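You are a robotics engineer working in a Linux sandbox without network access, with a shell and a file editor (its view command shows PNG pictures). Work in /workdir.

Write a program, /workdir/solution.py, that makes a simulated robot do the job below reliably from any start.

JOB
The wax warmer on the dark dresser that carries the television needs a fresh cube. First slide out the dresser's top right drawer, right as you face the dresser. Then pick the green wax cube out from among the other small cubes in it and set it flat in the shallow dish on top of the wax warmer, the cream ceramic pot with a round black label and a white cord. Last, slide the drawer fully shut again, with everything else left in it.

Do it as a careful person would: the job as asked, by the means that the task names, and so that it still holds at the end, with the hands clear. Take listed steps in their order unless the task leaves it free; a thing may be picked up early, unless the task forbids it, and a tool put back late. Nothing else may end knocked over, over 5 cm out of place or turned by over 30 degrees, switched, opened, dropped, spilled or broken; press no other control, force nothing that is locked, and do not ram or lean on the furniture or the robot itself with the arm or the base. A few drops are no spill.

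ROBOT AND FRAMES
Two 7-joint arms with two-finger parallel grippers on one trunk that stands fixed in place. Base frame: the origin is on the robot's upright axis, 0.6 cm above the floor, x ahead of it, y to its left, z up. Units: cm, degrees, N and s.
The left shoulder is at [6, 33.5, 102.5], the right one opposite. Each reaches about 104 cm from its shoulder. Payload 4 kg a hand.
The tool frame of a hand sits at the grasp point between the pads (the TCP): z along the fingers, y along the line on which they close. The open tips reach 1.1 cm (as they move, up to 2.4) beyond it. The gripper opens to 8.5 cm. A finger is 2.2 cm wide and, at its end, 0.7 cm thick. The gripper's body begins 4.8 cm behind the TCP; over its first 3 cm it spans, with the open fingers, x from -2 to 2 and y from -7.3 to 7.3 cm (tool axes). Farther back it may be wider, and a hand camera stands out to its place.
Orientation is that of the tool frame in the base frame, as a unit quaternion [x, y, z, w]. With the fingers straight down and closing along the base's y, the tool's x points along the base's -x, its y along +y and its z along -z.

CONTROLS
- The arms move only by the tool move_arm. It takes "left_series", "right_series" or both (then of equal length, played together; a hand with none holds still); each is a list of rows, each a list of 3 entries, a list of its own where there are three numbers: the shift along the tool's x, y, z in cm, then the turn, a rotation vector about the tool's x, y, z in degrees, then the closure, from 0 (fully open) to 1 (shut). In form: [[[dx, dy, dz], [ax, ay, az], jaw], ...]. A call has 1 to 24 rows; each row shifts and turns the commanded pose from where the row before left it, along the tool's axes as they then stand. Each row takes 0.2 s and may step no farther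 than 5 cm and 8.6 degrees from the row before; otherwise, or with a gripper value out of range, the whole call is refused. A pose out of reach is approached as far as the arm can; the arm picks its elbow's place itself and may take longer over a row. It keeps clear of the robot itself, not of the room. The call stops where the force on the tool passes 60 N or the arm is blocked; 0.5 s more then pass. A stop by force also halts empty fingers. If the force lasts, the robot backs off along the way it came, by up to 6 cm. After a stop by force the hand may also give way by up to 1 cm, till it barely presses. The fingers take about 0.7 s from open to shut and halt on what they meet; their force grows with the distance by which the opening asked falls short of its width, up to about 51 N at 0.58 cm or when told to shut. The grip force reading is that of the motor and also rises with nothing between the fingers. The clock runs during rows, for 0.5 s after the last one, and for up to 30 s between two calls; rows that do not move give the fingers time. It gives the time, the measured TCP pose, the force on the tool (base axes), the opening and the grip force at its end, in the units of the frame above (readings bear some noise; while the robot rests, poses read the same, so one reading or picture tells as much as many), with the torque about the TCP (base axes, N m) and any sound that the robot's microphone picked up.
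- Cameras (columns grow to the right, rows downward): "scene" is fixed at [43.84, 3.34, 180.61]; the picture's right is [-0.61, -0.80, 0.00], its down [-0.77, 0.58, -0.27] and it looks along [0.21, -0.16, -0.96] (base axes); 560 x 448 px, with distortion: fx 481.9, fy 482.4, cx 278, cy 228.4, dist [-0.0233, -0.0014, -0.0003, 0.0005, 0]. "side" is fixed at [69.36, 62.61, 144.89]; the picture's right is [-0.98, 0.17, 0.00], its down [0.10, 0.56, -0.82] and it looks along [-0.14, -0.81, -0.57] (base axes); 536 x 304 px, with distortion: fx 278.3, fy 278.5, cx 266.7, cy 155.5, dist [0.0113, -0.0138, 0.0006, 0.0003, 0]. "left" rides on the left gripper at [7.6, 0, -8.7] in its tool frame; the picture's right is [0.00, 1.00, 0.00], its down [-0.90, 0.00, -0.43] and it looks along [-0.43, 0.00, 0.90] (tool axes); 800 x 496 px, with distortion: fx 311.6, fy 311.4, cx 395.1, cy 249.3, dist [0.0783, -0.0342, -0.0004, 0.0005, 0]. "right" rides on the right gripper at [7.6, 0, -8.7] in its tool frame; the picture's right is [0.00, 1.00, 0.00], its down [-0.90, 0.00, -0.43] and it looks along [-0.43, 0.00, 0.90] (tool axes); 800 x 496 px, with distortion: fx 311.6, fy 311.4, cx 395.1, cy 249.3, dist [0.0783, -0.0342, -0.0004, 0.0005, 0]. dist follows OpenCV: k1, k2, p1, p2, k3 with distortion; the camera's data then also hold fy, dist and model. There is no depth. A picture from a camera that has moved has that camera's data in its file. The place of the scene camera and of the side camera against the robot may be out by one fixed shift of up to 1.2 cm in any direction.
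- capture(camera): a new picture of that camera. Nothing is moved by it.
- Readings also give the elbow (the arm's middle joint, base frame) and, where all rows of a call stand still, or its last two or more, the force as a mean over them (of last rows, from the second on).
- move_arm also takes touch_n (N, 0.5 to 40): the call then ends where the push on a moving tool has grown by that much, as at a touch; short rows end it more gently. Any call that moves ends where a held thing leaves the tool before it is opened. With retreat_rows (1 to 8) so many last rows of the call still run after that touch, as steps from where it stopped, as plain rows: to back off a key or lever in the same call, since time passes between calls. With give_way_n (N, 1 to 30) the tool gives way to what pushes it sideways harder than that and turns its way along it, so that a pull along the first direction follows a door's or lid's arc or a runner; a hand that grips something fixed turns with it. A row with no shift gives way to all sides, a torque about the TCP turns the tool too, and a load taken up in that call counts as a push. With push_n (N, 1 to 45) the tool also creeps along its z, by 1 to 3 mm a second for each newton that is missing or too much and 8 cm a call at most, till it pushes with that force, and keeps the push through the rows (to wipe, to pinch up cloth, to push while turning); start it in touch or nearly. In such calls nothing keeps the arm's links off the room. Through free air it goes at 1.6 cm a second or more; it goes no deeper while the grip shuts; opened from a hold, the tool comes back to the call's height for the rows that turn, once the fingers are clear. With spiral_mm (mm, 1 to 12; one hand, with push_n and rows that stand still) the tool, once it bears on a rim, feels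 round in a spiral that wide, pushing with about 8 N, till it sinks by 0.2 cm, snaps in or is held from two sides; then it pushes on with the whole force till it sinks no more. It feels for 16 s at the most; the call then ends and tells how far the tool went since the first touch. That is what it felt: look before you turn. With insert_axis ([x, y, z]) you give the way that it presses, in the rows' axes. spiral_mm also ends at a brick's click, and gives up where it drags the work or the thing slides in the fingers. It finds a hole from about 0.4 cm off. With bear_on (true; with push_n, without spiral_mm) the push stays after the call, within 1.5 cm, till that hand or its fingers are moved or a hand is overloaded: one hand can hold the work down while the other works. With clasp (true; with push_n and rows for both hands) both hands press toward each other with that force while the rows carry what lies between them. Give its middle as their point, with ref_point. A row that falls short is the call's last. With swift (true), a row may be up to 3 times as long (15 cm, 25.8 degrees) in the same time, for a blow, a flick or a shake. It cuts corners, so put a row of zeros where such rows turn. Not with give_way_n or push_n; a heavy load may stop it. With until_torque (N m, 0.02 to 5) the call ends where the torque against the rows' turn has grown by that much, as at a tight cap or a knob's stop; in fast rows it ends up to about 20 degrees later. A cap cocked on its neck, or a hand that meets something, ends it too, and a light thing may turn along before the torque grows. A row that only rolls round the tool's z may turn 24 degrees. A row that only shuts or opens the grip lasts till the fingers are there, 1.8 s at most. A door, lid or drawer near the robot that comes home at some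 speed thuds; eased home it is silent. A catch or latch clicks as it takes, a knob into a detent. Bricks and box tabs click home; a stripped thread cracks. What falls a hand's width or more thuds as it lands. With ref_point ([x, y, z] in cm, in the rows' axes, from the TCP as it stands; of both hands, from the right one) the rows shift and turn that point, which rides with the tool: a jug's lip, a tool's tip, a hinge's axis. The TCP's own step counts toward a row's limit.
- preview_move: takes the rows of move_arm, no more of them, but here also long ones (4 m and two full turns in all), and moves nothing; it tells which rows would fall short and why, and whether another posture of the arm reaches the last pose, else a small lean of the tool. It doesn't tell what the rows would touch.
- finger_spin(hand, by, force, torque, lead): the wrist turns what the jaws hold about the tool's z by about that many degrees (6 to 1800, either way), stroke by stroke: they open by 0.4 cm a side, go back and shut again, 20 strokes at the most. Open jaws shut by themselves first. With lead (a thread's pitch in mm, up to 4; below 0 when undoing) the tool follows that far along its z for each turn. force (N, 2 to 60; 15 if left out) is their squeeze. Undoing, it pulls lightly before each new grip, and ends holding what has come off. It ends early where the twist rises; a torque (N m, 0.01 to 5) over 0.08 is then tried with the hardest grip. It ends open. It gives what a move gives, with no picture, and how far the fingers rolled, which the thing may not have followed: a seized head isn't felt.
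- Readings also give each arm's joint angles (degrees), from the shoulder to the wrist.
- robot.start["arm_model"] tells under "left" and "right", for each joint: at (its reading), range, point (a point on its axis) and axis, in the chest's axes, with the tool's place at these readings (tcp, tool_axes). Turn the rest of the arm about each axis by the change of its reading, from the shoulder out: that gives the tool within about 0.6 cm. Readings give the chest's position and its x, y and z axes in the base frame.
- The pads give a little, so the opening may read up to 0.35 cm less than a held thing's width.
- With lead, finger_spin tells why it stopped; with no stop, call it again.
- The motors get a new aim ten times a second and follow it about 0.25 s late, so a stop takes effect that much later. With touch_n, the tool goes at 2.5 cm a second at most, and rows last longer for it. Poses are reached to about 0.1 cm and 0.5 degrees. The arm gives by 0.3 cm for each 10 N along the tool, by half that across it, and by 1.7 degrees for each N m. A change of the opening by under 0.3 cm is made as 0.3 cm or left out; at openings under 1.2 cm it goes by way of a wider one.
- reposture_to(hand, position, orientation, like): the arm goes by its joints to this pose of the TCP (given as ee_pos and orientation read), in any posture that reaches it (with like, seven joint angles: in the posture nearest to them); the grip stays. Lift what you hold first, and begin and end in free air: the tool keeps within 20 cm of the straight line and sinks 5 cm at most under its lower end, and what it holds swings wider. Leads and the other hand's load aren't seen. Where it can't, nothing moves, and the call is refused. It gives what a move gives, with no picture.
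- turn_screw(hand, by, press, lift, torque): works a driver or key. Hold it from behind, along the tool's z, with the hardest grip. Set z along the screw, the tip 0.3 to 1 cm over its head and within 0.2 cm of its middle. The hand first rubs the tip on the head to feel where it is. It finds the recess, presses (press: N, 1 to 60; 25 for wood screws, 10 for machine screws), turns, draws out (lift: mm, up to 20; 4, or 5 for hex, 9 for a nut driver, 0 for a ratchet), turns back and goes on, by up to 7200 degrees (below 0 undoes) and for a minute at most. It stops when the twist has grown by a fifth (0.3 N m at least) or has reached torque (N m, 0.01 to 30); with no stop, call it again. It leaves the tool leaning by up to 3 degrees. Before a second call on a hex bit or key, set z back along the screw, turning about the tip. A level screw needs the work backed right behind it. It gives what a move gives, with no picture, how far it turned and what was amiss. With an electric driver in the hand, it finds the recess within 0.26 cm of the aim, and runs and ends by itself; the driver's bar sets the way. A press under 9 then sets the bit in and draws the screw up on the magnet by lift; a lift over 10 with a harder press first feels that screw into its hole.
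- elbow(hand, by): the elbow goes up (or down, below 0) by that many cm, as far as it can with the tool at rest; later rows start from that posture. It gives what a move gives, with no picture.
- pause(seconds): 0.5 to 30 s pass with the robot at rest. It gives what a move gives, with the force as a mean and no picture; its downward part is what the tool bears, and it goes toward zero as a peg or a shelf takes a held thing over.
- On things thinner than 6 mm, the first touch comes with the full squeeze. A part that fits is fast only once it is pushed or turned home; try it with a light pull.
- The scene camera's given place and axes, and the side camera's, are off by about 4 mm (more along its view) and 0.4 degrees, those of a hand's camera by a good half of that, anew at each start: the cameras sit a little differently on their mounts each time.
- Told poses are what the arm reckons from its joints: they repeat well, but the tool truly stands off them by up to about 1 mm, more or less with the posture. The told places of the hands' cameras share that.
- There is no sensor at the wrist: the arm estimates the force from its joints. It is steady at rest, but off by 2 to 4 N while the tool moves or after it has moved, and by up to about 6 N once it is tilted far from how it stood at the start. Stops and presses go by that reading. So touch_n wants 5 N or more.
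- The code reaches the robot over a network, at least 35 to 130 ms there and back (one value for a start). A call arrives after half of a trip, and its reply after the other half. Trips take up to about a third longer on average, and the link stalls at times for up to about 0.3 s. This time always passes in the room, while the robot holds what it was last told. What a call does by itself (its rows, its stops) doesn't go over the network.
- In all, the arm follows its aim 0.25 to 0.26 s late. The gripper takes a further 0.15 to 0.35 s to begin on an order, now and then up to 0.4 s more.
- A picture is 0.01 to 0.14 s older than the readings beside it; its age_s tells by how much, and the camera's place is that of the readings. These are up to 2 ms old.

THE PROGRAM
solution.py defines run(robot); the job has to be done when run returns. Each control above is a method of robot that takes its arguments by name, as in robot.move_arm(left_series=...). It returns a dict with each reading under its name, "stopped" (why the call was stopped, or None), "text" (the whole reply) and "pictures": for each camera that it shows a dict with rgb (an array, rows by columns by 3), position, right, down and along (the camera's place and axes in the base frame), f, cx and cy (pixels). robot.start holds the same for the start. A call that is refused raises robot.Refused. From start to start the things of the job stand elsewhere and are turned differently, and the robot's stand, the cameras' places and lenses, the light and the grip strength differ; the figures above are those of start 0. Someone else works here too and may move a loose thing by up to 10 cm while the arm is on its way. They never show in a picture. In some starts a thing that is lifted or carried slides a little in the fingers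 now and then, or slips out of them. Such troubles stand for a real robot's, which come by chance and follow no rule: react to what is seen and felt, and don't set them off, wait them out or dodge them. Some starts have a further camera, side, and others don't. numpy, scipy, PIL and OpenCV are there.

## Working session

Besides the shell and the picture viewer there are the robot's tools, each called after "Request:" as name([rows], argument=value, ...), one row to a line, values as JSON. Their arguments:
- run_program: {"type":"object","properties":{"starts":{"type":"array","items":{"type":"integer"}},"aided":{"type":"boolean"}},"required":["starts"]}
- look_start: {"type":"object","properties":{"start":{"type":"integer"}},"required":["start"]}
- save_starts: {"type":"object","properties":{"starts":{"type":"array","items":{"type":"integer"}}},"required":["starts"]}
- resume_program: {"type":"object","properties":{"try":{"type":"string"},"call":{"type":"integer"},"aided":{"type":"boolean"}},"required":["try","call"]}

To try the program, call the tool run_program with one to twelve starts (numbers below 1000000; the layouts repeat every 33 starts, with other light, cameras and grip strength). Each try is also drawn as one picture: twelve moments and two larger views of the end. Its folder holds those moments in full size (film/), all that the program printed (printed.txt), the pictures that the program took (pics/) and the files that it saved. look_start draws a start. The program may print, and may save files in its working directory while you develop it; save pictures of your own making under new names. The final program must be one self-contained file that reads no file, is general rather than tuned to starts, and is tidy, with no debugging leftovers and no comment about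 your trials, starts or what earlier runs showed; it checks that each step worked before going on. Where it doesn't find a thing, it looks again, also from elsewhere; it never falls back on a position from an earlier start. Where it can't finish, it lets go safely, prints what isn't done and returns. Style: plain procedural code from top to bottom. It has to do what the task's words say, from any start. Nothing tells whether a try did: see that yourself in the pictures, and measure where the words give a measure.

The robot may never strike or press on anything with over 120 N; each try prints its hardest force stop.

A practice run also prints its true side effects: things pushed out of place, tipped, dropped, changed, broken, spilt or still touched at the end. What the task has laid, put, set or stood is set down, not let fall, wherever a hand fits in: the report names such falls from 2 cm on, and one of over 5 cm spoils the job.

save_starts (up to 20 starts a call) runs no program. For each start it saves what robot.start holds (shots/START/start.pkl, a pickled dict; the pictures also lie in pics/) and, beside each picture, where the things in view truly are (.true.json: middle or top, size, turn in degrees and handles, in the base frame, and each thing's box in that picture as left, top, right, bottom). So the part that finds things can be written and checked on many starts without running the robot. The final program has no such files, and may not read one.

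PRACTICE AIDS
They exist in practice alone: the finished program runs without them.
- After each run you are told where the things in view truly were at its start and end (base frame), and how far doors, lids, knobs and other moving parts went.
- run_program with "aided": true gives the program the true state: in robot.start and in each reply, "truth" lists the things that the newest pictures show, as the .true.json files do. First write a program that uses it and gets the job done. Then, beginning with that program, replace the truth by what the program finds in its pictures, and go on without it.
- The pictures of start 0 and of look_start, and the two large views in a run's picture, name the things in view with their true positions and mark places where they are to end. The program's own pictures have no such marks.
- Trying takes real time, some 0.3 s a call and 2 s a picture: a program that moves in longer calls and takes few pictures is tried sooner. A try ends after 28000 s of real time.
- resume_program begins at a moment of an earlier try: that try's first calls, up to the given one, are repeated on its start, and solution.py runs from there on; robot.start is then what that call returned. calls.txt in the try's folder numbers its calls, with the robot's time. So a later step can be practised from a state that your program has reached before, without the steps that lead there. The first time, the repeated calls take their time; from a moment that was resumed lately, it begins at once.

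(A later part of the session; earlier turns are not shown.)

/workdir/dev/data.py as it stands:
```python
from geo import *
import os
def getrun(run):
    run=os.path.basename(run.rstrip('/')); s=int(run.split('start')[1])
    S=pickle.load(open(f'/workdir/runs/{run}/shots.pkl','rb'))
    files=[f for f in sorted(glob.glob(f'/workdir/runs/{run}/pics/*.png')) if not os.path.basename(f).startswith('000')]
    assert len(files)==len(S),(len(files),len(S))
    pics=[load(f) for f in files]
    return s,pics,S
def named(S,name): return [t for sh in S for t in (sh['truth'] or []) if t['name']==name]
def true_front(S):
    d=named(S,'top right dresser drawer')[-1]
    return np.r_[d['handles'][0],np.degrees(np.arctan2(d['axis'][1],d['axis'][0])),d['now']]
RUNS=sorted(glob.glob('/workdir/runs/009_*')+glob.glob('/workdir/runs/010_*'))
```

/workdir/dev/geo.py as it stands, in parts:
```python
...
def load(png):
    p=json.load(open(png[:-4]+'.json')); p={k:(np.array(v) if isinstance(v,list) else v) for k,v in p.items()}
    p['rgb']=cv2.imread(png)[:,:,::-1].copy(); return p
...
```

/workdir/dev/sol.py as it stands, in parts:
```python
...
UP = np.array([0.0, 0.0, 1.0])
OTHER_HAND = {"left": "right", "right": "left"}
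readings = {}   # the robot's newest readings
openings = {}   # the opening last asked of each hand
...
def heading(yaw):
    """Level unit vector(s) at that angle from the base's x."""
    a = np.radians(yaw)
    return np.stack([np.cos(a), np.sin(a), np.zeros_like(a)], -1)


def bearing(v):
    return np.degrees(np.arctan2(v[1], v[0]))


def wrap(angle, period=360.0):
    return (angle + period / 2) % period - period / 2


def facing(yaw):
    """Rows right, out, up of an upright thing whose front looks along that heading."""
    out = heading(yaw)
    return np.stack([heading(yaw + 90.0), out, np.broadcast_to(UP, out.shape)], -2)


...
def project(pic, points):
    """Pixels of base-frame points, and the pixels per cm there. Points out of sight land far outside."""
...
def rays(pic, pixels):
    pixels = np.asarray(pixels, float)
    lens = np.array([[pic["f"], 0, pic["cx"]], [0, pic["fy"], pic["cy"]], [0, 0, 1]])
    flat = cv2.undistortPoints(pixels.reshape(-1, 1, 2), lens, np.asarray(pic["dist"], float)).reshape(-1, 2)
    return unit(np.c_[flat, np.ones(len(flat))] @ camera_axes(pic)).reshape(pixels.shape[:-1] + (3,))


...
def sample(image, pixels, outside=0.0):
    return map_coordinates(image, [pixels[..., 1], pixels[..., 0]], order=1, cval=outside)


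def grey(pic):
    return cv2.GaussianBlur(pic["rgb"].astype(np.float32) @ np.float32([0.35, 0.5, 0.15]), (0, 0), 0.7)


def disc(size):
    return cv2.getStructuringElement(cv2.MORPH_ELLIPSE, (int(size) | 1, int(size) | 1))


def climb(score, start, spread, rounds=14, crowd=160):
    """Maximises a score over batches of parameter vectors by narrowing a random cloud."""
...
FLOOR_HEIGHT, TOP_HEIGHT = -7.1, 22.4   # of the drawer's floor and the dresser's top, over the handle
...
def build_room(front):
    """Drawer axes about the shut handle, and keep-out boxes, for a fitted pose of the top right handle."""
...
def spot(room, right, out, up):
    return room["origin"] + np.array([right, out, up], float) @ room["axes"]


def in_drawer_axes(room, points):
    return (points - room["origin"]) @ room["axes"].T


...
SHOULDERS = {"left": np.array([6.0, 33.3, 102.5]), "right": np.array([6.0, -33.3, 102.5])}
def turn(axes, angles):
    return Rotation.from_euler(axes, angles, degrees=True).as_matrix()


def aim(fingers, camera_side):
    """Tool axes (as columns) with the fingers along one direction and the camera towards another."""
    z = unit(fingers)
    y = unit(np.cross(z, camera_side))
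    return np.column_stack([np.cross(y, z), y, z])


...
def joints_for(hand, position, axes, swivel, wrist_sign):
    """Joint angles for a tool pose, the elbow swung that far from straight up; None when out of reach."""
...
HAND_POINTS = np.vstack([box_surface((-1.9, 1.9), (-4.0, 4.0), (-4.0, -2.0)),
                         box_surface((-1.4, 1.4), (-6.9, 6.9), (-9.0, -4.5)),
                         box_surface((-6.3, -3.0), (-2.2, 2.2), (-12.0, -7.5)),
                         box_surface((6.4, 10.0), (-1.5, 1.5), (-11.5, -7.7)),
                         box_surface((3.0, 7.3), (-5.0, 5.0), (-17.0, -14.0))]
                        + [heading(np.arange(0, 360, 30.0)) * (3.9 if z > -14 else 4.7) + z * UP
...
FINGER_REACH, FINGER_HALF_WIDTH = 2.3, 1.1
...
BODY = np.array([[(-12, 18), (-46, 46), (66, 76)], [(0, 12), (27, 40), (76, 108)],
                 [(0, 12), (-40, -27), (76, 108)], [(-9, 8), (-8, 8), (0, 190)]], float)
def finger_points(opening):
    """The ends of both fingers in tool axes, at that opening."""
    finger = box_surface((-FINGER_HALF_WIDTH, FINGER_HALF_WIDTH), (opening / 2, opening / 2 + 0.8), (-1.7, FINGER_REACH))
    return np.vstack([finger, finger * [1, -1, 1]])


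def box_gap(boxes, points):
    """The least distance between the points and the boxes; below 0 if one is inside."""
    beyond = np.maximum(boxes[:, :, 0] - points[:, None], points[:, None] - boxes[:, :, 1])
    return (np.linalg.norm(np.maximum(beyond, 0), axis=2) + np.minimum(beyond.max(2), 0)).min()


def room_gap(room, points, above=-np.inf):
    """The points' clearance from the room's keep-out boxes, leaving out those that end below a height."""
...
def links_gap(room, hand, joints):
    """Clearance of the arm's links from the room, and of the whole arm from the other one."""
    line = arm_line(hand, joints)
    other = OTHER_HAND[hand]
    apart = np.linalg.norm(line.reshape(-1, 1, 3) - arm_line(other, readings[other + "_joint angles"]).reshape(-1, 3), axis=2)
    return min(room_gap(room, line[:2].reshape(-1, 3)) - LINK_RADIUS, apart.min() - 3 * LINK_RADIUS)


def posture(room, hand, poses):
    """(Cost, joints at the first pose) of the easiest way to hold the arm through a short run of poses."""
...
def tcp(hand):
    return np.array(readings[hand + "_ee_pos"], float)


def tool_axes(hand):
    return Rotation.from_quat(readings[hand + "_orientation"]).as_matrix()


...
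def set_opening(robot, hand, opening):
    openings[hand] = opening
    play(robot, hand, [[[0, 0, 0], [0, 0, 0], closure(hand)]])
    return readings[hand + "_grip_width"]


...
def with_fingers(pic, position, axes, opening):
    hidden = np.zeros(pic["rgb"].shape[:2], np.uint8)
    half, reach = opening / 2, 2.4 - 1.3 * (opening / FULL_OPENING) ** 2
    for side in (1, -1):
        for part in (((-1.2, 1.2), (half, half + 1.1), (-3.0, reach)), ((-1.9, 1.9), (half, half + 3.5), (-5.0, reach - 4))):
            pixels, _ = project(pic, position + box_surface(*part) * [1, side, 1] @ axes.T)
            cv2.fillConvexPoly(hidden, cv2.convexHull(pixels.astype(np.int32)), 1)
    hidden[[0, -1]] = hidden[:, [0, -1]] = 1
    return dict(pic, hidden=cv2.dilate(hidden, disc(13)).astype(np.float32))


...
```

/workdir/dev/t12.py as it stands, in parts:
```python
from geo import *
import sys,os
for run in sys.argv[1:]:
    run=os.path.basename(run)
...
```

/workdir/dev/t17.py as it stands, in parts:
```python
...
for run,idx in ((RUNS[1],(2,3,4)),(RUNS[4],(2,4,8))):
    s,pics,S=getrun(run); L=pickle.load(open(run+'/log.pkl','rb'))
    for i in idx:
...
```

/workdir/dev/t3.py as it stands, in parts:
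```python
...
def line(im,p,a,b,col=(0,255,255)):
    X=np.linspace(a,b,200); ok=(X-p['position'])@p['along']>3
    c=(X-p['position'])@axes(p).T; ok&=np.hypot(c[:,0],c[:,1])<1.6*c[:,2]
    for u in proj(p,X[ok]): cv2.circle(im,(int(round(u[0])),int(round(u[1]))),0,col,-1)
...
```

View /workdir/dev/m1.png

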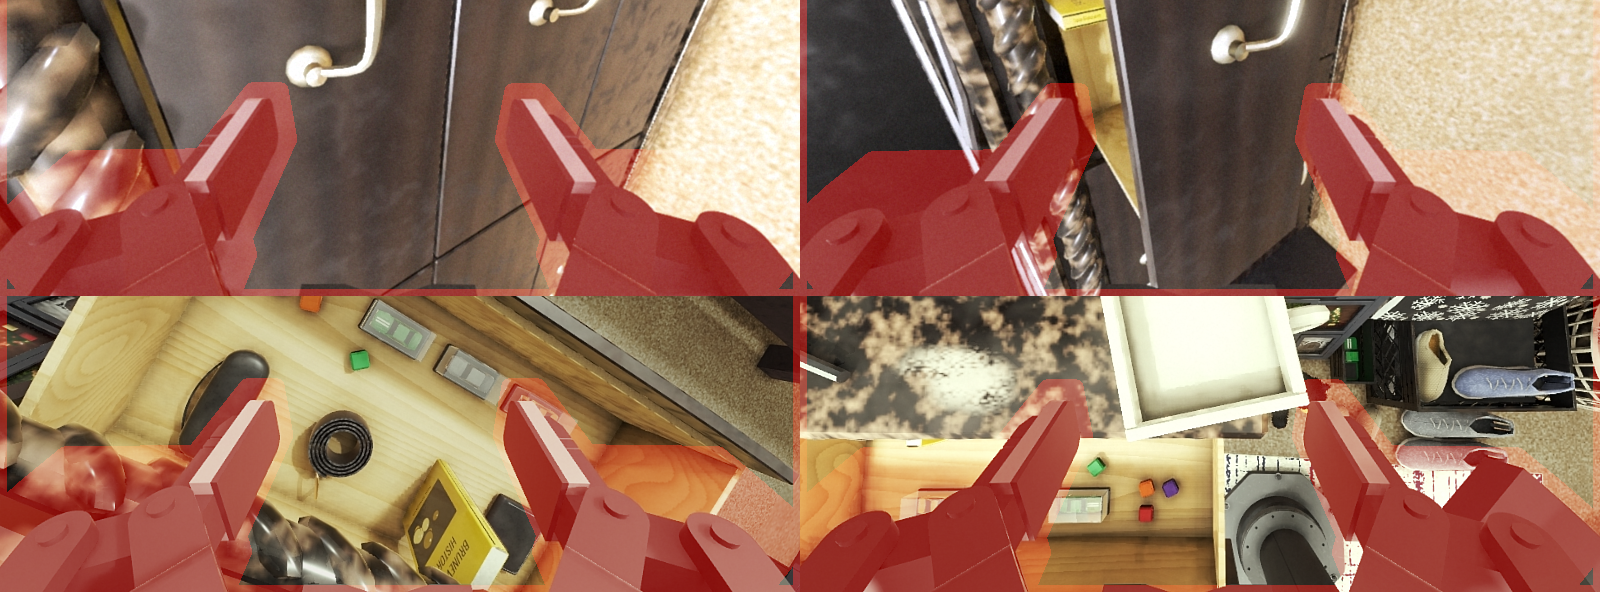

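```bash
cd /workdir/dev; sed -i 's/((-1.9, 1.9), (half, half + 3.5), (-5.0, reach - 4))/((-1.5, 1.5), (half, half + 3.5), (-5.0, reach - 4))/' p_move.py
cat > p_cube.py <<'E'


# ---------------------------------------------------------------- the green cube and what lies around it

CORNERS = np.array([(x, y, z) for x in (-1, 1) for y in (-1, 1) for z in (-1, 1)], float)
BEVEL = 0.3
OUTLINE_WAYS = heading(np.arange(0, 360, 10.0))[:, :2]
MAP_CELL, MAP_CORNER = 0.2, np.array([-35.0, -12.0])


def green_patches(pic):
    """The pixels of each strongly green patch; the model car in its case is too pale to count."""
    rgb = cv2.GaussianBlur(pic["rgb"].astype(np.float32), (0, 0), 0.7)
    green = (rgb[..., 1] - rgb[..., [0, 2]].max(2)) / (rgb[..., 1] + 10)
    count, labels, stats, _ = cv2.connectedComponentsWithStats((green > 0.19).astype(np.uint8))
    patches = [np.argwhere(labels == i)[:, ::-1] for i in range(1, count) if stats[i, 4] >= 30]
    return [patch for patch in patches if np.median(green[patch[:, 1], patch[:, 0]]) > 0.26]


def patch_at(pic, patches, point, within):
    """The patch of a cube's size that shows nearest to the point and within that many cm of it, or None."""
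    pixel, scale = project(pic, point)
    near = [(np.linalg.norm(patch.mean(0) - pixel) / scale, i) for i, patch in enumerate(patches)
            if 1.2 < np.sqrt(len(patch)) / scale < 4.6]
    return patches[min(near)[1]] if near and min(near)[0] < within else None


def spot_cube(room, pics):
    """Rough middle of a cube-sized green thing that two of the pictures show in the drawer or on the dresser."""
    seen = [(pic, green_patches(pic)) for pic in pics]
    sights = [(pic["position"], rays(pic, patch.mean(0))) for pic, patches in seen for patch in patches]
    best, most = None, 0.0
    for (a, ray_a), (b, ray_b) in combinations(sights, 2):
        if np.linalg.norm(a - b) < 3 or ray_a @ ray_b > 0.995:
            continue
        along = np.linalg.lstsq(np.c_[ray_a, -ray_b], b - a, rcond=None)[0]
        point = (a + along[0] * ray_a + b + along[1] * ray_b) / 2
        right, out, up = in_drawer_axes(room, point)
        hits = [(pic, patch_at(pic, patches, point, 1.2)) for pic, patches in seen]
        areas = [len(patch) / project(pic, point)[1] ** 2 for pic, patch in hits if patch is not None]
        in_drawer = abs(right) < 34 and -15 < out < room["out"] - 4 and FLOOR_HEIGHT - 2 < up < 13
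        on_top = -60 < right < 40 and -35 < out < 2 and 18 < up < 40
        if len(areas) >= 2 and sum(areas) > most and (in_drawer or on_top):
            best, most = point, sum(areas)
    return best


def whole_patches(pics, point):
    """(Picture, patch) wherever the cube shows near that point with no finger before it."""
    seen = [(pic, patch_at(pic, green_patches(pic), point, 2.0)) for pic in pics]
    return [(pic, patch) for pic, patch in seen if patch is not None and sample(pic["hidden"], patch).mean() < 0.02]


def outline_misses(pic, patch, centre, yaw, size):
    """By how many cm a bevelled box's outline stands out beyond the patch, all the way round.

    A shift of the whole outline counts less than a wrong shape, since the camera's place is less sure.
    """
    corners, scale = project(pic, centre + (CORNERS * (size / 2 - BEVEL)) @ turn("z", yaw).T)
    model = (corners @ OUTLINE_WAYS.T).max(0) + BEVEL * scale.mean()
    misses = (model - (patch @ OUTLINE_WAYS.T).max(0) - 1.0) / scale.mean()
    return misses - 0.7 * OUTLINE_WAYS @ (2 * misses @ OUTLINE_WAYS / len(misses))


def fit_cube(pics, rough):
    """The cube near that point, lying flat or upright on a narrow face; None unless two pictures show it so."""
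    seen = whole_patches(pics, rough)
    if len(seen) < 2:
        return None

    def size(p, upright):
        return p[[4, 5, 4] if upright else [4, 4, 5]]

    def misses(p, upright):
        return np.concatenate([outline_misses(*view, p[:3], p[3], size(p, upright)) for view in seen]
                              + [[0.6 * (p[4] - 2.6), 1.5 * (p[5] - 0.69 * p[4])]])

    fits = [(least_squares(misses, np.r_[rough, yaw, 2.6, 1.8], args=(upright,), loss="soft_l1", f_scale=0.08,
                           x_scale=[1, 1, 1, 20, 1, 1], max_nfev=25), upright)
            for upright, yaws in ((False, (0, 30, 60)), (True, (0, 45, 90, 135))) for yaw in yaws]
    fit, upright = min(fits, key=lambda f: f[0].cost * (1.2 if f[1] else 1.0))
    print('   fit', len(seen), ['%.3f' % min(f.cost for f, u in fits if u == v) for v in (False, True)], '%.3f' % np.median(np.abs(fit.fun)), fit.x)  #DBG
    if not 2.0 < fit.x[4] < 3.4 or np.median(np.abs(fit.fun)) > 0.2:
        return None
    return {"centre": fit.x[:3], "yaw": fit.x[3], "size": size(fit.x, upright), "upright": upright}


def refit_cube(pic, cube):
    """How far the cube lies from where it was thought to, level, and its further turn; None if it isn't near there."""
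    seen = whole_patches([pic], cube["centre"])
    if not seen:
        return None
    fit = least_squares(lambda p: outline_misses(*seen[0], cube["centre"] + [p[0], p[1], 0], cube["yaw"] + p[2], cube["size"]),
                        np.zeros(3), x_scale=[1, 1, 20])
    return np.r_[fit.x[:2], 0.0], fit.x[2]


def bare_floor(room, pic):
    """Map of the drawer's floor: where this picture shows wood, in light or in shade."""
    right, out = np.meshgrid(np.arange(MAP_CORNER[0], 35, MAP_CELL), np.arange(MAP_CORNER[1], room["out"] - 5, MAP_CELL))
    pixels, _ = project(pic, room["origin"] + np.stack([right, out, np.full_like(out, FLOOR_HEIGHT)], -1) @ room["axes"])
    rgb = cv2.GaussianBlur(pic["rgb"].astype(np.float32), (0, 0), 1.2)
    red, green, blue = (np.log(sample(rgb[..., i], pixels) + 12) for i in range(3))
    tint = np.stack([(red - green) / 0.13, (blue - green) / 0.21], -1)
    visible = sample(pic["hidden"], pixels, outside=1.0) < 0.5
    likely = visible & (out > 2) & (np.abs(right) < 31) & (tint[..., 1] < -1)
    if likely.sum() < 2000:
        return np.zeros_like(visible)
    light, used = np.stack([np.ones_like(green), green], -1), likely
    for _ in range(4):
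        odd = np.linalg.norm(tint - light @ np.linalg.lstsq(light[used], tint[used], rcond=None)[0], axis=2)
        used = likely & (odd < np.percentile(odd[likely], 70))
    return visible & (odd < 1)


def map_things(room, pics, cube):
    """Maps of the distance (below 0 inside) to any thing on the drawer's floor but the cube, and to the bigger ones."""
    things = (~np.any([bare_floor(room, pic) for pic in pics], 0)).astype(np.uint8)
    foot = cube["centre"] + CORNERS * (cube["size"] / 2 + 0.4) @ turn("z", cube["yaw"]).T
    cv2.fillConvexPoly(things, cv2.convexHull(map_cells(room, foot).astype(np.int32)), 0)
    small = cv2.morphologyEx(things, cv2.MORPH_OPEN, disc(1.2 / MAP_CELL))
    big = cv2.morphologyEx(cv2.morphologyEx(small, cv2.MORPH_CLOSE, disc(0.8 / MAP_CELL)), cv2.MORPH_OPEN, disc(3.8 / MAP_CELL))
    return [MAP_CELL * (cv2.distanceTransform(1 - m, cv2.DIST_L2, 5) - cv2.distanceTransform(m, cv2.DIST_L2, 5))
            for m in (small, big)]


def map_cells(room, points):
    return (in_drawer_axes(room, points)[:, :2] - MAP_CORNER) / MAP_CELL
E
cat > p_warm.py <<'E'


# ---------------------------------------------------------------- the wax warmer

# Its shape in its own (right, out, up) axes, from the middle of the dish's floor.
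DISH_OVER_TOP, DISH_HALF = 12.1, 4.8
LABEL_MIDDLE, LABEL_RADIUS = np.array([0.0, 5.3, -6.5]), 3.75
LABEL_SPOKES = heading(np.arange(0, 360, 15.0))[:, [0, 2, 1]]
DISH_POINTS = np.array([(x, y, 1.0) for x in np.linspace(-4.4, 4.4, 7) for y in np.linspace(-4.4, 4.4, 7)])
WARMER = np.array([[(-7, 6), (-6, 6), (-12, -1)], [(6, 11), (-1.5, 1.5), (-12, -1)],                    # pot and handle
                   [(-5.7, 5.7), (4.8, 5.7), (-1, 1.8)], [(-5.7, 5.7), (-5.7, -4.8), (-1, 1.8)],        # the dish's rim
                   [(4.8, 5.7), (-5.7, 5.7), (-1, 1.8)], [(-5.7, -4.8), (-5.7, 5.7), (-1, 1.8)]])


def warmer_pixels(pic, poses, points):
    """Where points of the warmer show, for rows of (the dish's x, y, z, the label's heading)."""
    return project(pic, poses[:, None, :3] + points @ facing(poses[:, 3]))[0]


def contrast(bright, dark, full):
    return np.nan_to_num(np.clip((bright - dark) / (bright + dark + 20) / full, 0, 1))


def label_match(pic, level, poses, slack):
    """From 0 to 1: a dark disc with cream all round it, under a bright dish."""
    cream, label, dish = (sample(level, warmer_pixels(pic, poses, points), outside=np.nan)
                          for points in (LABEL_MIDDLE + (LABEL_RADIUS + slack) * LABEL_SPOKES,
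                                         LABEL_MIDDLE + (LABEL_RADIUS - slack) * LABEL_SPOKES, DISH_POINTS[::4]))
    return contrast(cream, label, 0.3).mean(1) * contrast(dish, label.mean(1, keepdims=True), 0.2).mean(1)


def find_warmer(room, pics):
    """Pose of the warmer anywhere on this half of the dresser, if two of the pictures show its label; else None."""
    views = [(pic, grey(pic)) for pic in pics]
    places = np.array([spot(room, right, out, TOP_HEIGHT + DISH_OVER_TOP)
                       for right in np.arange(-30, 42, 0.8) for out in np.arange(-30, -3, 0.8)])
    grid = np.vstack([np.c_[places, np.full(len(places), bearing(room["axes"][1]) + yaw)] for yaw in range(-45, 46, 15)])
    pose = grid[sum(label_match(*view, grid, 0.8) for view in views).argmax()]
    for slack, spread in ((0.7, 1.0), (0.3, 0.4)):
        pose, _ = climb(lambda p: sum(label_match(*view, p, slack) for view in views), pose, spread * np.array([1, 1, 1, 8]))
    return pose if sum(label_match(*view, pose[None], 0.6)[0] > 0.65 for view in views) >= 2 else None


def dish_shows(pic, warmer):
    """Whether all that the fingers and the cube leave in view of the dish's place is cream."""
    covered = pic["hidden"].copy()
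    for patch in green_patches(pic):
        covered[patch[:, 1], patch[:, 0]] = 1
    pixels = warmer_pixels(pic, warmer[None], DISH_POINTS)[0]
    levels = sample(grey(pic), pixels)[sample(cv2.dilate(covered, disc(15)), pixels, outside=1.0) < 0.5]
    print('   dish', len(levels), np.percentile(levels, [0, 10, 50, 90]) if len(levels) else '')  #DBG
    return len(levels) >= 6 and np.percentile(levels, 10) > max(70, 0.5 * np.percentile(levels, 90))


def lies_in_dish(cube, warmer):
    right, out, up = facing(warmer[3]) @ (cube["centre"] - warmer[:3])
    return not cube["upright"] and max(abs(right), abs(out)) < DISH_HALF - 1.2 and abs(up - cube["size"][2] / 2) < 1.3
E
cat > p_plan.py <<'E'


# ---------------------------------------------------------------- planning the cube's way

LEANS = (0, 10, -10, 20, -20, 30, -30, 40, -40)
PAD_PLAY = 0.75     # between each pad and the cube while the fingers are lowered round it
HOVER = 5.0


def grip_pose(foot, height, yaw, lean):
    """The tool pose for a cube that high on that foot point: the camera on the side of yaw, leaning about the closing line."""
    axes = aim(-UP, heading(yaw)) @ turn("y", lean)
    tip = foot + UP * max(height - 1.3, 0.35 + FINGER_HALF_WIDTH * abs(np.sin(np.radians(lean))))
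    return tip - FINGER_REACH * axes[:, 2], axes


def shifted(pose, shift):
    return pose[0] + shift, pose[1]


def tightness(room, poses, opening, floor):
    """Cost of the tightest place on straight lines through the poses; floor is the level that the finger ends may touch."""
    gap, fingers = np.inf, finger_points(opening)
    for (start, axes), (end, _) in zip(poses, poses[1:]):
        for position in np.linspace(start, end, 2 + int(np.linalg.norm(end - start) / 5)):
            points = position + HAND_POINTS @ axes.T
            gap = min(gap, room_gap(room, points), box_gap(BODY, points) - 2,
                      room_gap(room, position + fingers @ axes.T, above=floor + 1.2) + 1)
            if gap < 0.7:
                return np.inf
    return max(0.0, 3 - gap) ** 2


def crowding(room, maps, pose, opening):
    """Cost of the hand's low parts coming down on the other things in the drawer."""
    points = pose[0] + np.vstack([finger_points(opening), HAND_POINTS]) @ pose[1].T
    heights = in_drawer_axes(room, points)[:, 2] - FLOOR_HEIGHT
    gaps = [sample(distances, map_cells(room, points[heights < top]), outside=5.0).min(initial=5.0)
            for distances, top in zip(maps, (2.5, 5.2))]
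    return 7 * max(0.0, 0.9 - min(gaps)) ** 1.5


def grips(room, cube, maps):
    """Ways to take the cube that fit the room, cheapest first. Each has poses from the grip up into free air."""
    foot = cube["centre"] - UP * cube["size"][2] / 2
    deep = in_drawer_axes(room, foot)[2] < TOP_HEIGHT - 8
    found = []
    for angle in range(0, 360, 15):
        askew = abs(wrap(angle, 90))
        width = np.abs(heading(angle + 90.0)) @ cube["size"] - (0.2 if askew else 0.0)
        opening = width + 2 * PAD_PLAY
        for lean in LEANS:
            pose = grip_pose(foot, cube["size"][2], cube["yaw"] + angle, lean)
            ways = [[pose, shifted(pose, HOVER * UP), shifted(pose, (24 if deep else 14) * UP + out * room["axes"][1])]
                    for out in (0, 5, -5, 10)]
            cost = tightness(room, ways[0][:2], opening, foot[2])
            if cost == np.inf:
                continue
            rest, way = min(((tightness(room, way[1:], opening, foot[2]) + 0.05 * i, way) for i, way in enumerate(ways)),
                            key=lambda option: option[0])
            cost += rest / 2 + (4 + askew / 15 if askew else 0) + (lean / 30) ** 2
            cost += crowding(room, maps, pose, opening) if deep else 0
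            # An upright cube can only be laid flat when the pads hold its narrow sides.
            turns_flat = cube["upright"] and abs(wrap(angle - 90, 180)) < 20
            cost += 6 if cube["upright"] and not turns_flat else 0
            if cost < np.inf:
                found.append({"cost": cost, "way": way, "yaw": cube["yaw"] + angle, "lean": lean, "opening": opening,
                              "turns_flat": turns_flat})
    return sorted(found, key=lambda grip: grip["cost"])


def landings(room, hand, warmer, lean):
    """(Cost, yaw, poses from before the warmer down into its dish) for each turn of the hand that can do that."""
    found = []
    for yaw in range(0, 360, 20):
        pose = grip_pose(warmer[:3], 0.0, yaw, lean)
        way = [shifted(pose, (HOVER + 2) * UP + 16 * room["axes"][1]), shifted(pose, HOVER * UP), pose]
        cost = tightness(room, way[::-1], 4.0, warmer[2])
        cost += posture(room, hand, way)[0] if cost < np.inf else 0
        if cost < np.inf:
            found.append((cost, yaw, way))
    return found


def carry_way(room, grip, landing_way, yaw_change, end_lean):
    """Poses from over the grip to the dish. The cube stays over the drawer or the dresser, and the hand turns on the way."""
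    position, axes = grip["way"][-1]
    tip, end_tip = (pose[0] + FINGER_REACH * pose[1][:, 2] for pose in (grip["way"][-1], landing_way[0]))
    rise = UP * max(0.0, end_tip[2] - tip[2])
    if rise[2] > 12:
        rise += room["axes"][1] * max(0.0, 8 - in_drawer_axes(room, tip)[1])
    way = [(position + rise, axes)]
    for share in (0.25, 0.5, 0.75):
        axes = grip_pose(tip, 0.0, grip["yaw"] + share * yaw_change, grip["lean"] + share * (end_lean - grip["lean"]))[1]
        way.append((tip + rise + share * (end_tip - tip - rise) - FINGER_REACH * axes[:, 2], axes))
    return way + landing_way


def plan_carry(room, hand, cube, maps, warmer):
    """The cheapest grip together with its "carry" poses to the dish and the "joints" to begin in, or None."""
    ends, best = {}, {"cost": np.inf}
    for grip in grips(room, cube, maps):
        if grip["cost"] >= best["cost"]:
            break
        reach = posture(room, hand, grip["way"])[0]
        options = []
        for lean in LEANS if grip["turns_flat"] else [grip["lean"]]:
            short = 90 - abs(lean - grip["lean"]) if grip["turns_flat"] else 0
            if short > 30 or grip["cost"] + reach >= best["cost"]:
                continue
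            if lean not in ends:
                ends[lean] = landings(room, hand, warmer, lean)
            for cost, yaw, way in ends[lean]:
                change = wrap(yaw - grip["yaw"])
                for change in [change] + [change - np.sign(change) * 360] * int(abs(change) > 140):
                    options.append((cost + short / 10 + abs(change) / 120, change, lean, way))
        for cost, change, lean, way in sorted(options, key=lambda option: option[0])[:6]:
            if grip["cost"] + reach + cost >= best["cost"]:
                break
            carry = carry_way(room, grip, way, change, lean)
            whole, joints = posture(room, hand, [grip["way"][-1]] + grip["way"] + carry)
            cost += grip["cost"] + max(reach, whole) + tightness(room, grip["way"][-1:] + carry[:-2], 4.0, -np.inf)
            if cost < best["cost"]:
                best = dict(grip, cost=cost, carry=carry, joints=joints)
                best['dbg'] = (grip['cost'], reach, whole, change, lean)  #DBG
    return best if best["cost"] < np.inf else None
E
cat > mk.sh <<'E'
cd /workdir/dev
cat p_head.py p_handle.py p_room.py p_arm.py p_move.py p_cube.py p_warm.py p_plan.py p_job.py p_dbg.py > sol.py
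E
touch p_job.py; sh mk.sh
cat > t18.py <<'E'
from data import *
import sol,time
out=[]
for run in RUNS:
    s,pics,S=getrun(run); L=pickle.load(open(run+'/log.pkl','rb'))
    for i in range(len(pics)):
        r=[l for l in L if l['time_s']==S[i]['time']][-1]; h=S[i]['cam'][0]
        sol.readings.update(r); pics[i]=sol.with_fingers(pics[i],sol.tcp(h),sol.tool_axes(h),r[h+'_grip_width'])
    sol.openings.update(left=8.5,right=8.5)
    o=sol.OTHER_HAND[h]
    pose=sol.SHOULDERS[o]+np.array([28,8*np.sign(sol.SHOULDERS[o][1]),16]),sol.aim(-UP,[-1,0,0])
    sol.readings[o+'_joint angles']=sol.joints_for(o,*pose,0,1)
    room=sol.build_room(true_front(S))
    w=sol.find_warmer(room,pics[6:8]); room['solids']['warmer']=(w[:3],sol.facing(w[3]),sol.WARMER)
    ps=pics[4:6]+pics[7:]
    cube=sol.fit_cube(ps,sol.spot_cube(room,ps))
    maps=sol.map_things(room,pics[4:6],cube)
    t=time.time()
    plan=sol.plan_carry(room,h,cube,maps,w)
    print(s,h,sol.in_drawer_axes(room,cube['centre']),'%.0f'%sol.wrap(cube['yaw']-sol.bearing(room['axes'][0]),90),'cost %.1f'%plan['cost'],'camside %.0f'%sol.wrap(plan['yaw']-sol.bearing(room['axes'][1])),plan['lean'],np.array(plan['dbg']),'%.1fs'%(time.time()-t))
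    im=np.dstack([np.where(maps[0]<0,120,255),np.where(maps[1]<0,120,255),np.where(maps[0]<0,120,255)]).astype(np.uint8)
    im=cv2.resize(im,None,fx=1.8,fy=1.8)
    P,A=plan['way'][0]
    for pts,col in ((sol.HAND_POINTS,(255,0,0)),(sol.finger_points(plan['opening']),(0,0,255)),((cube['centre']-P)@A*np.ones((1,1)),(0,200,0))):
        for c in sol.map_cells(room,P+pts@A.T)*1.8: cv2.circle(im,(int(c[0]),int(c[1])),1 if col[1]==0 else 6,col,-1)
    im=cv2.resize(im,(630,320)); cv2.putText(im,str(s),(5,20),0,0.7,(0,0,0),2); out.append(im)
cv2.imwrite('m1.png',np.vstack([np.hstack(out[i:i+3]) for i in range(0,12,3)]))
E
python t18.py
```

```text
   fit 3 ['0.280', '0.535'] 0.062 [40.96 42.53 60.34  3.87  2.6   1.68]
10 left [10.09 19.46 -5.66] 9 cost 51.9 camside 144 -30 [ 37.9   10.58  11.77 -98.87 -30.  ] 0.7s
   fit 4 ['0.284', '0.555'] 0.039 [60.18 -0.69 61.31 39.71  2.64  1.6 ]
3 right [12.51  9.66 -5.99] 1 cost 12.1 camside -89 10 [10.32  1.27  1.49  0.29 10.  ] 5.0s
   fit 4 ['0.328', '0.617'] 0.042 [ 59.73  -1.96  61.82 -20.11   2.66   1.52]
11 right [16.37  8.6  -5.48] 25 cost 1.8 camside 25 -10 [  0.74   0.     0.84   0.11 -10.  ] 2.0s
   fit 3 ['0.142', '0.314'] 0.037 [70.54  4.75 59.9  -6.58  2.58  1.75]
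12 right [11.26  5.88 -5.9 ] 34 cost 6.2 camside 34 -30 [  4.79   0.04   0.08 -13.42 -30.  ] 1.2s
   fit 4 ['0.275', '0.493'] 0.044 [62.49  1.48 62.22 -9.68  2.53  1.69]
13 right [11.22  9.47 -5.18] 38 cost 15.2 camside -97 20 [13.41  0.82  0.85 44.68 20.  ] 7.1s
   fit 3 ['0.192', '0.355'] 0.050 [ 55.61  -5.61  61.53 -16.04   2.57   1.73]
2 right [21.03  8.13 -5.77] 33 cost 1.1 camside 33 -10 [  0.8    0.03   0.09  -3.96 -10.  ] 1.9s
   fit 2 ['0.174', '0.276'] 0.047 [52.05 -0.71 60.69 41.15  2.46  1.72]Traceback (most recent call last):
  File "/workdir/dev/t18.py", line 20, in <module>
    print(s,h,sol.in_drawer_axes(room,cube['centre']),'%.0f'%sol.wrap(cube['yaw']-sol.bearing(room['axes'][0]),90),'cost %.1f'%plan['cost'],'camside %.0f'%sol.wrap(plan['yaw']-sol.bearing(room['axes'][1])),plan['lean'],np.array(plan['dbg']),'%.1fs'%(time.time()-t))
                                                                                                                               ~~~~^^^^^^^^
TypeError: 'NoneType' object is not subscriptable
```

View /workdir/dev/m1.png

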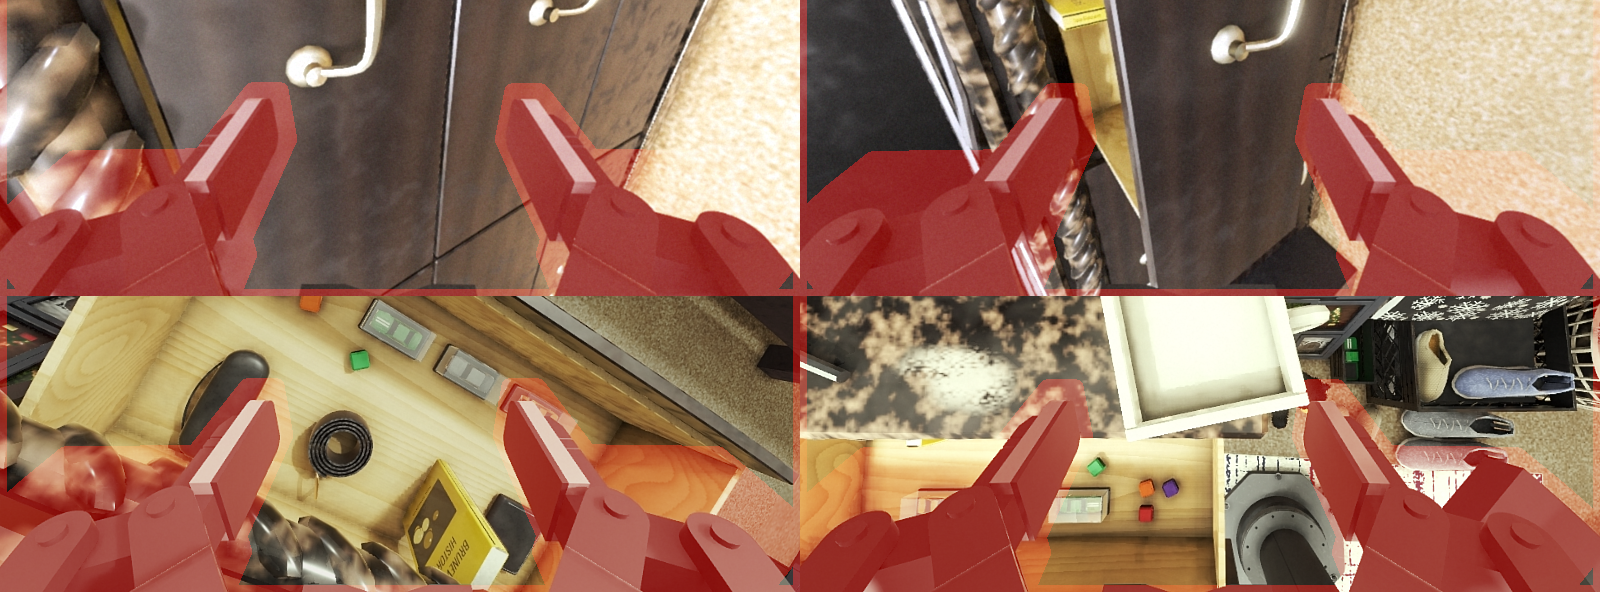

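```bash
cd /workdir/dev; python - <<'E'
s=open('t18.py').read()
s=s.replace("for run in RUNS:","import sys\nfor run in [r for r in RUNS if len(sys.argv)<2 or r.split('start')[1] in sys.argv[1:]]:")
s=s.replace("    print(s,h,","""    if plan is None or len(sys.argv)>1:
        print('shoulder',sol.in_drawer_axes(room,sol.SHOULDERS[h]),'cube',sol.in_drawer_axes(room,cube['centre']))
        for g in sol.grips(room,cube,maps)[:14]: print('   cost %.1f camside %.0f lean %d crowd %.1f reach %.1f'%(g['cost'],sol.wrap(g['yaw']-sol.bearing(room['axes'][1])),g['lean'],sol.crowding(room,maps,g['way'][0],g['opening']),sol.posture(room,h,g['way'])[0]))
        for lean in sol.LEANS: print(lean,[(round(sol.wrap(y-sol.bearing(room['axes'][1]))),round(c,1)) for c,y,_ in sol.landings(room,h,w,lean)])
        if plan is None: plan=dict(sol.grips(room,cube,maps)[0],dbg=0)
    print(s,h,""")
s=s.replace("cv2.imwrite('m1.png'","while len(out)%3: out.append(out[0]*0)\ncv2.imwrite('m1.png'").replace("range(0,12,3)","range(0,len(out),3)")
open('t18.py','w').write(s)
E
python t18.py 4 10 13 | sed 's/np.float64//g'
```

```text
   fit 3 ['0.280', '0.535'] 0.062 [40.96 42.53 60.34  3.87  2.6   1.68]
shoulder [22.42 53.45 36.5 ] cube [10.09 19.46 -5.66]
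   cost 37.9 camside 144 lean -30 crowd 22.1 reach 10.6
0 []
10 [(-175, (0.2)), (-155, (1.0)), (-135, (2.5)), (125, (1.0)), (145, (0.3)), (165, (0.2))]
-10 [(-55, (1.0)), (-35, (0.5)), (-15, (1.0)), (5, (0.9)), (25, (0.4)), (45, (1.0))]
20 [(-175, (0.8)), (-155, (0.7)), (-135, (0.5)), (-115, (1.5)), (105, (2.9)), (125, (0.6)), (145, (0.8)), (165, (0.9))]
-20 [(-75, (2.9)), (-55, (0.6)), (-35, (0.8)), (-15, (1.1)), (5, (0.9)), (25, (0.7)), (45, (0.5)), (65, (3.6))]
30 [(-175, (1.6)), (-155, (1.7)), (-135, (1.4)), (-115, (1.6)), (105, (1.9)), (125, (1.5)), (145, (1.8)), (165, (1.8))]
-30 [(-75, (1.9)), (-55, (1.5)), (-35, (1.8)), (-15, (1.8)), (5, (1.6)), (25, (1.7)), (45, (1.4)), (65, (3.0))]
40 [(-175, (3.2)), (-155, (3.3)), (-135, (2.9)), (-115, (3.0)), (105, (2.7)), (125, (3.2)), (145, (3.3)), (165, (3.3))]
-40 [(-75, (2.7)), (-55, (3.2)), (-35, (3.3)), (-15, (3.3)), (5, (3.2)), (25, (3.3)), (45, (2.9)), (65, (3.0))]
10 left [10.09 19.46 -5.66] 9 cost 51.9 camside 144 -30 [ 37.9   10.58  11.77 -98.87 -30.  ] 2.4s
   fit 4 ['0.275', '0.493'] 0.044 [62.49  1.48 62.22 -9.68  2.53  1.69]
shoulder [76.44 21.6  35.1 ] cube [11.22  9.47 -5.18]
   cost 1.1 camside 38 lean 0 crowd 0.0 reach 0.8
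   cost 1.9 camside -52 lean 0 crowd 0.9 reach 0.8
   cost 2.5 camside 38 lean -10 crowd 1.3 reach 0.0
   cost 2.9 camside -52 lean -10 crowd 2.7 reach 0.6
   cost 4.9 camside 128 lean 10 crowd 2.7 reach 0.6
   cost 6.2 camside -37 lean 0 crowd 0.0 reach 0.8
   cost 6.5 camside -142 lean 10 crowd 1.3 reach 0.0
   cost 6.9 camside -37 lean -10 crowd 0.6 reach 0.1
   cost 7.1 camside 23 lean 0 crowd 0.0 reach 0.8
   cost 7.8 camside 8 lean 0 crowd 0.0 reach 0.8
   cost 8.1 camside 53 lean 0 crowd 2.0 reach 1.1
   cost 8.2 camside -22 lean 0 crowd 0.0 reach 0.8
   cost 8.5 camside 23 lean -10 crowd 0.0 reach 0.0
   cost 8.7 camside -7 lean 0 crowd 0.0 reach 0.8
0 [(-112, (1.6)), (-92, (1.6)), (-72, (0.9)), (-52, (0.9)), (-32, (0.9)), (-12, (0.9)), (8, (0.9)), (28, (1.2)), (48, (2.0)), (68, (2.0)), (88, (1.3)), (108, (0.9)), (128, (0.9)), (148, (0.9)), (168, (0.9)), (-172, (3.6)), (-152, (4.8))]
10 [(-132, (0.8)), (-112, (0.2)), (-92, (0.2)), (-72, (0.1)), (-52, (0.3)), (-32, (1.0)), (-12, (3.7)), (108, (3.1)), (128, (1.1)), (148, (0.6)), (168, (0.3)), (-172, (0.1)), (-152, (0.8))]
-10 [(-72, (3.1)), (-52, (1.1)), (-32, (0.6)), (-12, (0.3)), (8, (0.1)), (28, (0.2)), (48, (0.8)), (68, (1.8)), (88, (5.3)), (108, (4.6)), (128, (1.0)), (148, (1.0)), (168, (3.7))]
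20 [(-132, (0.9)), (-112, (1.0)), (-92, (1.3)), (-72, (1.2)), (-52, (0.6)), (-32, (1.2)), (128, (2.3)), (148, (1.3)), (168, (0.6)), (-172, (0.4)), (-152, (0.7))]
-20 [(-52, (2.3)), (-32, (1.3)), (-12, (0.6)), (8, (0.4)), (28, (0.7)), (48, (1.0)), (68, (3.7)), (148, (2.0))]
30 [(-132, (1.8)), (-112, (1.8)), (-52, (2.4)), (-32, (2.3)), (148, (2.5)), (168, (1.5)), (-172, (1.2)), (-152, (1.7))]
-30 [(-32, (2.5)), (-12, (1.5)), (8, (1.2)), (28, (1.7)), (48, (1.8)), (68, (3.7))]
40 [(-132, (3.3)), (-112, (3.3)), (-32, (3.9)), (148, (4.3)), (168, (3.1)), (-172, (2.7)), (-152, (3.3))]
-40 [(-32, (4.3)), (-12, (3.1)), (8, (2.7)), (28, (3.3)), (48, (3.3)), (68, (3.3))]
13 right [11.22  9.47 -5.18] 38 cost 15.2 camside -97 20 [13.41  0.82  0.85 44.68 20.  ] 10.6s
   fit 2 ['0.174', '0.276'] 0.047 [52.05 -0.71 60.69 41.15  2.46  1.72]
shoulder [81.91 22.09 35.8 ] cube [27.03  9.05 -6.01]
   cost 4.6 camside -98 lean -20 crowd 0.0 reach 5.6
   cost 4.8 camside 82 lean 30 crowd 0.0 reach inf
   cost 4.9 camside -98 lean -10 crowd 0.0 reach 2.9
   cost 6.5 camside -68 lean -20 crowd 0.0 reach 0.1
   cost 6.7 camside -83 lean -30 crowd 0.0 reach inf
   cost 6.8 camside 97 lean 40 crowd 0.0 reach inf
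   cost 7.0 camside -98 lean -30 crowd 0.0 reach inf
   cost 7.0 camside 97 lean 30 crowd 0.0 reach inf
   cost 7.0 camside -83 lean -40 crowd 0.0 reach inf
   cost 7.0 camside -68 lean -30 crowd 0.0 reach 1.5
   cost 7.4 camside -83 lean -20 crowd 0.0 reach 1.0
   cost 7.9 camside 112 lean 40 crowd 0.0 reach inf
   cost 8.0 camside 112 lean 30 crowd 0.0 reach 1.8
   cost 8.7 camside 127 lean 30 crowd 0.0 reach 0.6
0 [(-119, (5.4)), (-99, (5.0)), (-79, (1.9)), (-59, (1.9)), (-39, (1.9)), (-19, (1.9)), (1, (1.9)), (21, (1.9)), (41, (2.9)), (61, (2.9)), (81, (2.4)), (101, (1.9)), (121, (1.9)), (141, (1.9)), (161, (1.9)), (-179, (3.8)), (-159, (3.5))]
10 [(-139, (1.4)), (-119, (0.9)), (-99, (0.1)), (-79, (0.1)), (-59, (0.5)), (-39, (1.3)), (141, (2.0)), (161, (0.8)), (-179, (0.3)), (-159, (0.3))]
-10 [(-39, (2.0)), (-19, (0.8)), (1, (0.3)), (21, (0.1)), (41, (0.8)), (61, (0.9)), (81, (2.1)), (101, (4.2)), (121, (1.4)), (141, (1.3))]
20 [(-139, (0.5)), (-119, (0.6)), (-99, (0.6)), (-79, (0.4)), (-59, (0.5)), (-39, (1.3)), (161, (1.1)), (-179, (0.5)), (-159, (0.4))]
-20 [(-19, (1.1)), (1, (0.5)), (21, (0.4)), (41, (0.8)), (61, (1.1)), (141, (4.0))]
30 [(-139, (1.5)), (-119, (1.7)), (-99, (4.2)), (-59, (4.2)), (-39, (2.0)), (161, (2.0)), (-179, (1.3)), (-159, (1.3))]
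-30 [(-19, (2.0)), (1, (1.3)), (21, (1.3)), (41, (1.5)), (61, (1.8))]
40 [(-139, (3.2)), (-119, (3.3)), (-39, (5.2)), (161, (3.6)), (-179, (2.8)), (-159, (2.8))]
-40 [(-19, (3.6)), (1, (2.8)), (21, (2.8)), (41, (3.2)), (61, (3.3))]
4 right [27.03  9.05 -6.01] -8 cost 4.6 camside -98 -20 0 5.5s
```

View /workdir/dev/m1.png

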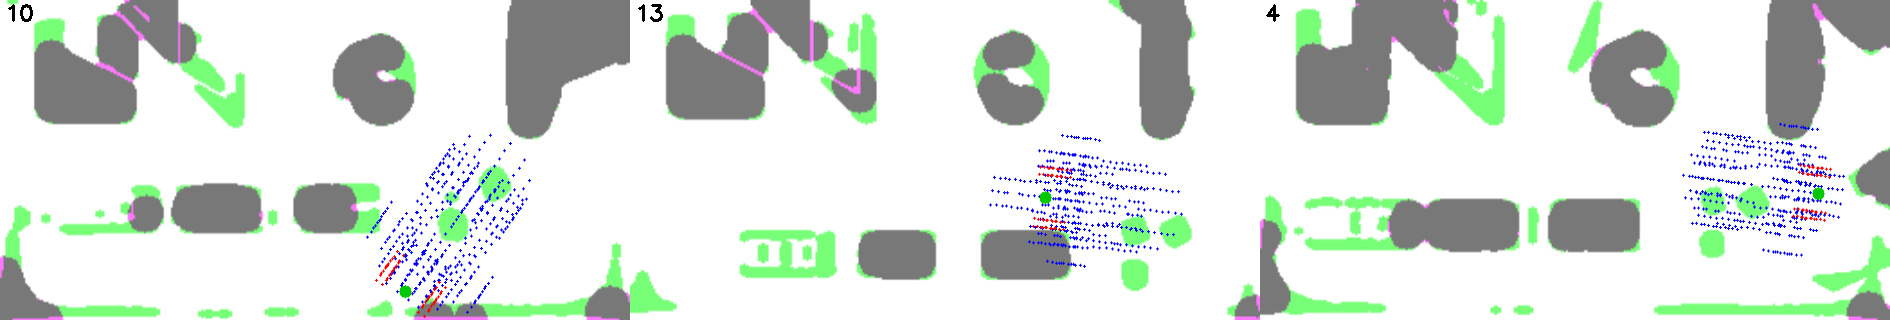

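```bash
cd /workdir/dev; cat >> t18.py <<'E'
if len(sys.argv)==2:
    g=sol.grips(room,cube,maps)[0]
    for c,y,way in sorted(sol.landings(room,h,w,g['lean']),key=lambda l:abs(sol.wrap(l[1]-g['yaw'])))[:2]:
        carry=sol.carry_way(room,g,way,sol.wrap(y-g['yaw']),g['lean'])
        print(sol.posture(room,h,g['way']+carry), sol.tightness(room,g['way'][-1:]+carry[:-2],4.0,-np.inf))
        for p in g['way']+carry: print(sol.in_drawer_axes(room,p[0]),sol.joints_for(h,*p,0,1),np.linalg.norm(p[0]-31*p[1][:,2]-sol.SHOULDERS[h]).round(1))
E
python t18.py 13 | tail -24
```

```text
-40 [(-32, np.float64(4.3)), (-12, np.float64(3.1)), (8, np.float64(2.7)), (28, np.float64(3.3)), (48, np.float64(3.3)), (68, np.float64(3.3))]
13 right [11.22  9.47 -5.18] 38 cost 15.2 camside -97 20 [13.41  0.82  0.85 44.68 20.  ] 10.9s
(inf, None) 0.0
[11.22  9.47 -3.33] [ 31.62  75.25  -0.    50.07   0.    54.68 138.7 ] 66.7
[11.22  9.47  1.67] [ 31.62  70.39  -0.    51.45   0.    58.16 138.7 ] 66.4
[11.22  9.47 20.67] [ 31.62  57.53  -0.    43.55   0.    78.92 138.7 ] 68.4
[11.22  9.47 45.02] None 77.9
[16.17  8.45 45.02] None 74.0
[21.12  7.44 45.02] [ 27.8   39.68   0.    34.57  -0.   105.75 147.35] 70.3
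[26.06  6.43 45.02] [ 25.4   30.83  -0.    50.44  -0.    98.74 152.18] 66.7
[31.01  5.42 45.02] [ 22.55  23.69  -0.    61.99   0.    94.33 157.45] 63.2
[ 31.01 -10.58  43.02] [  6.84  35.82  -0.    45.41   0.    98.76 173.16] 67.9
[ 31.01 -10.58  38.02] [  6.84  35.21  -0.    55.65   0.    89.13 173.16] 65.2
(inf, None) 0.0
[11.22  9.47 -3.33] [ 31.62  75.25  -0.    50.07   0.    54.68 138.7 ] 66.7
[11.22  9.47  1.67] [ 31.62  70.39  -0.    51.45   0.    58.16 138.7 ] 66.4
[11.22  9.47 20.67] [ 31.62  57.53  -0.    43.55   0.    78.92 138.7 ] 68.4
[11.22  9.47 45.02] None 77.9
[16.17  8.45 45.02] None 74.0
[21.12  7.44 45.02] [ 27.8   39.68   0.    34.57  -0.   105.75 137.35] 70.3
[26.06  6.43 45.02] [ 25.4   30.83  -0.    50.44  -0.    98.74 137.18] 66.7
[31.01  5.42 45.02] [ 22.55  23.69  -0.    61.99   0.    94.33 137.45] 63.2
[ 31.01 -10.58  43.02] [  6.84  35.82  -0.    45.41   0.    98.76 153.16] 67.9
[ 31.01 -10.58  38.02] [  6.84  35.21  -0.    55.65   0.    89.13 153.16] 65.2
```

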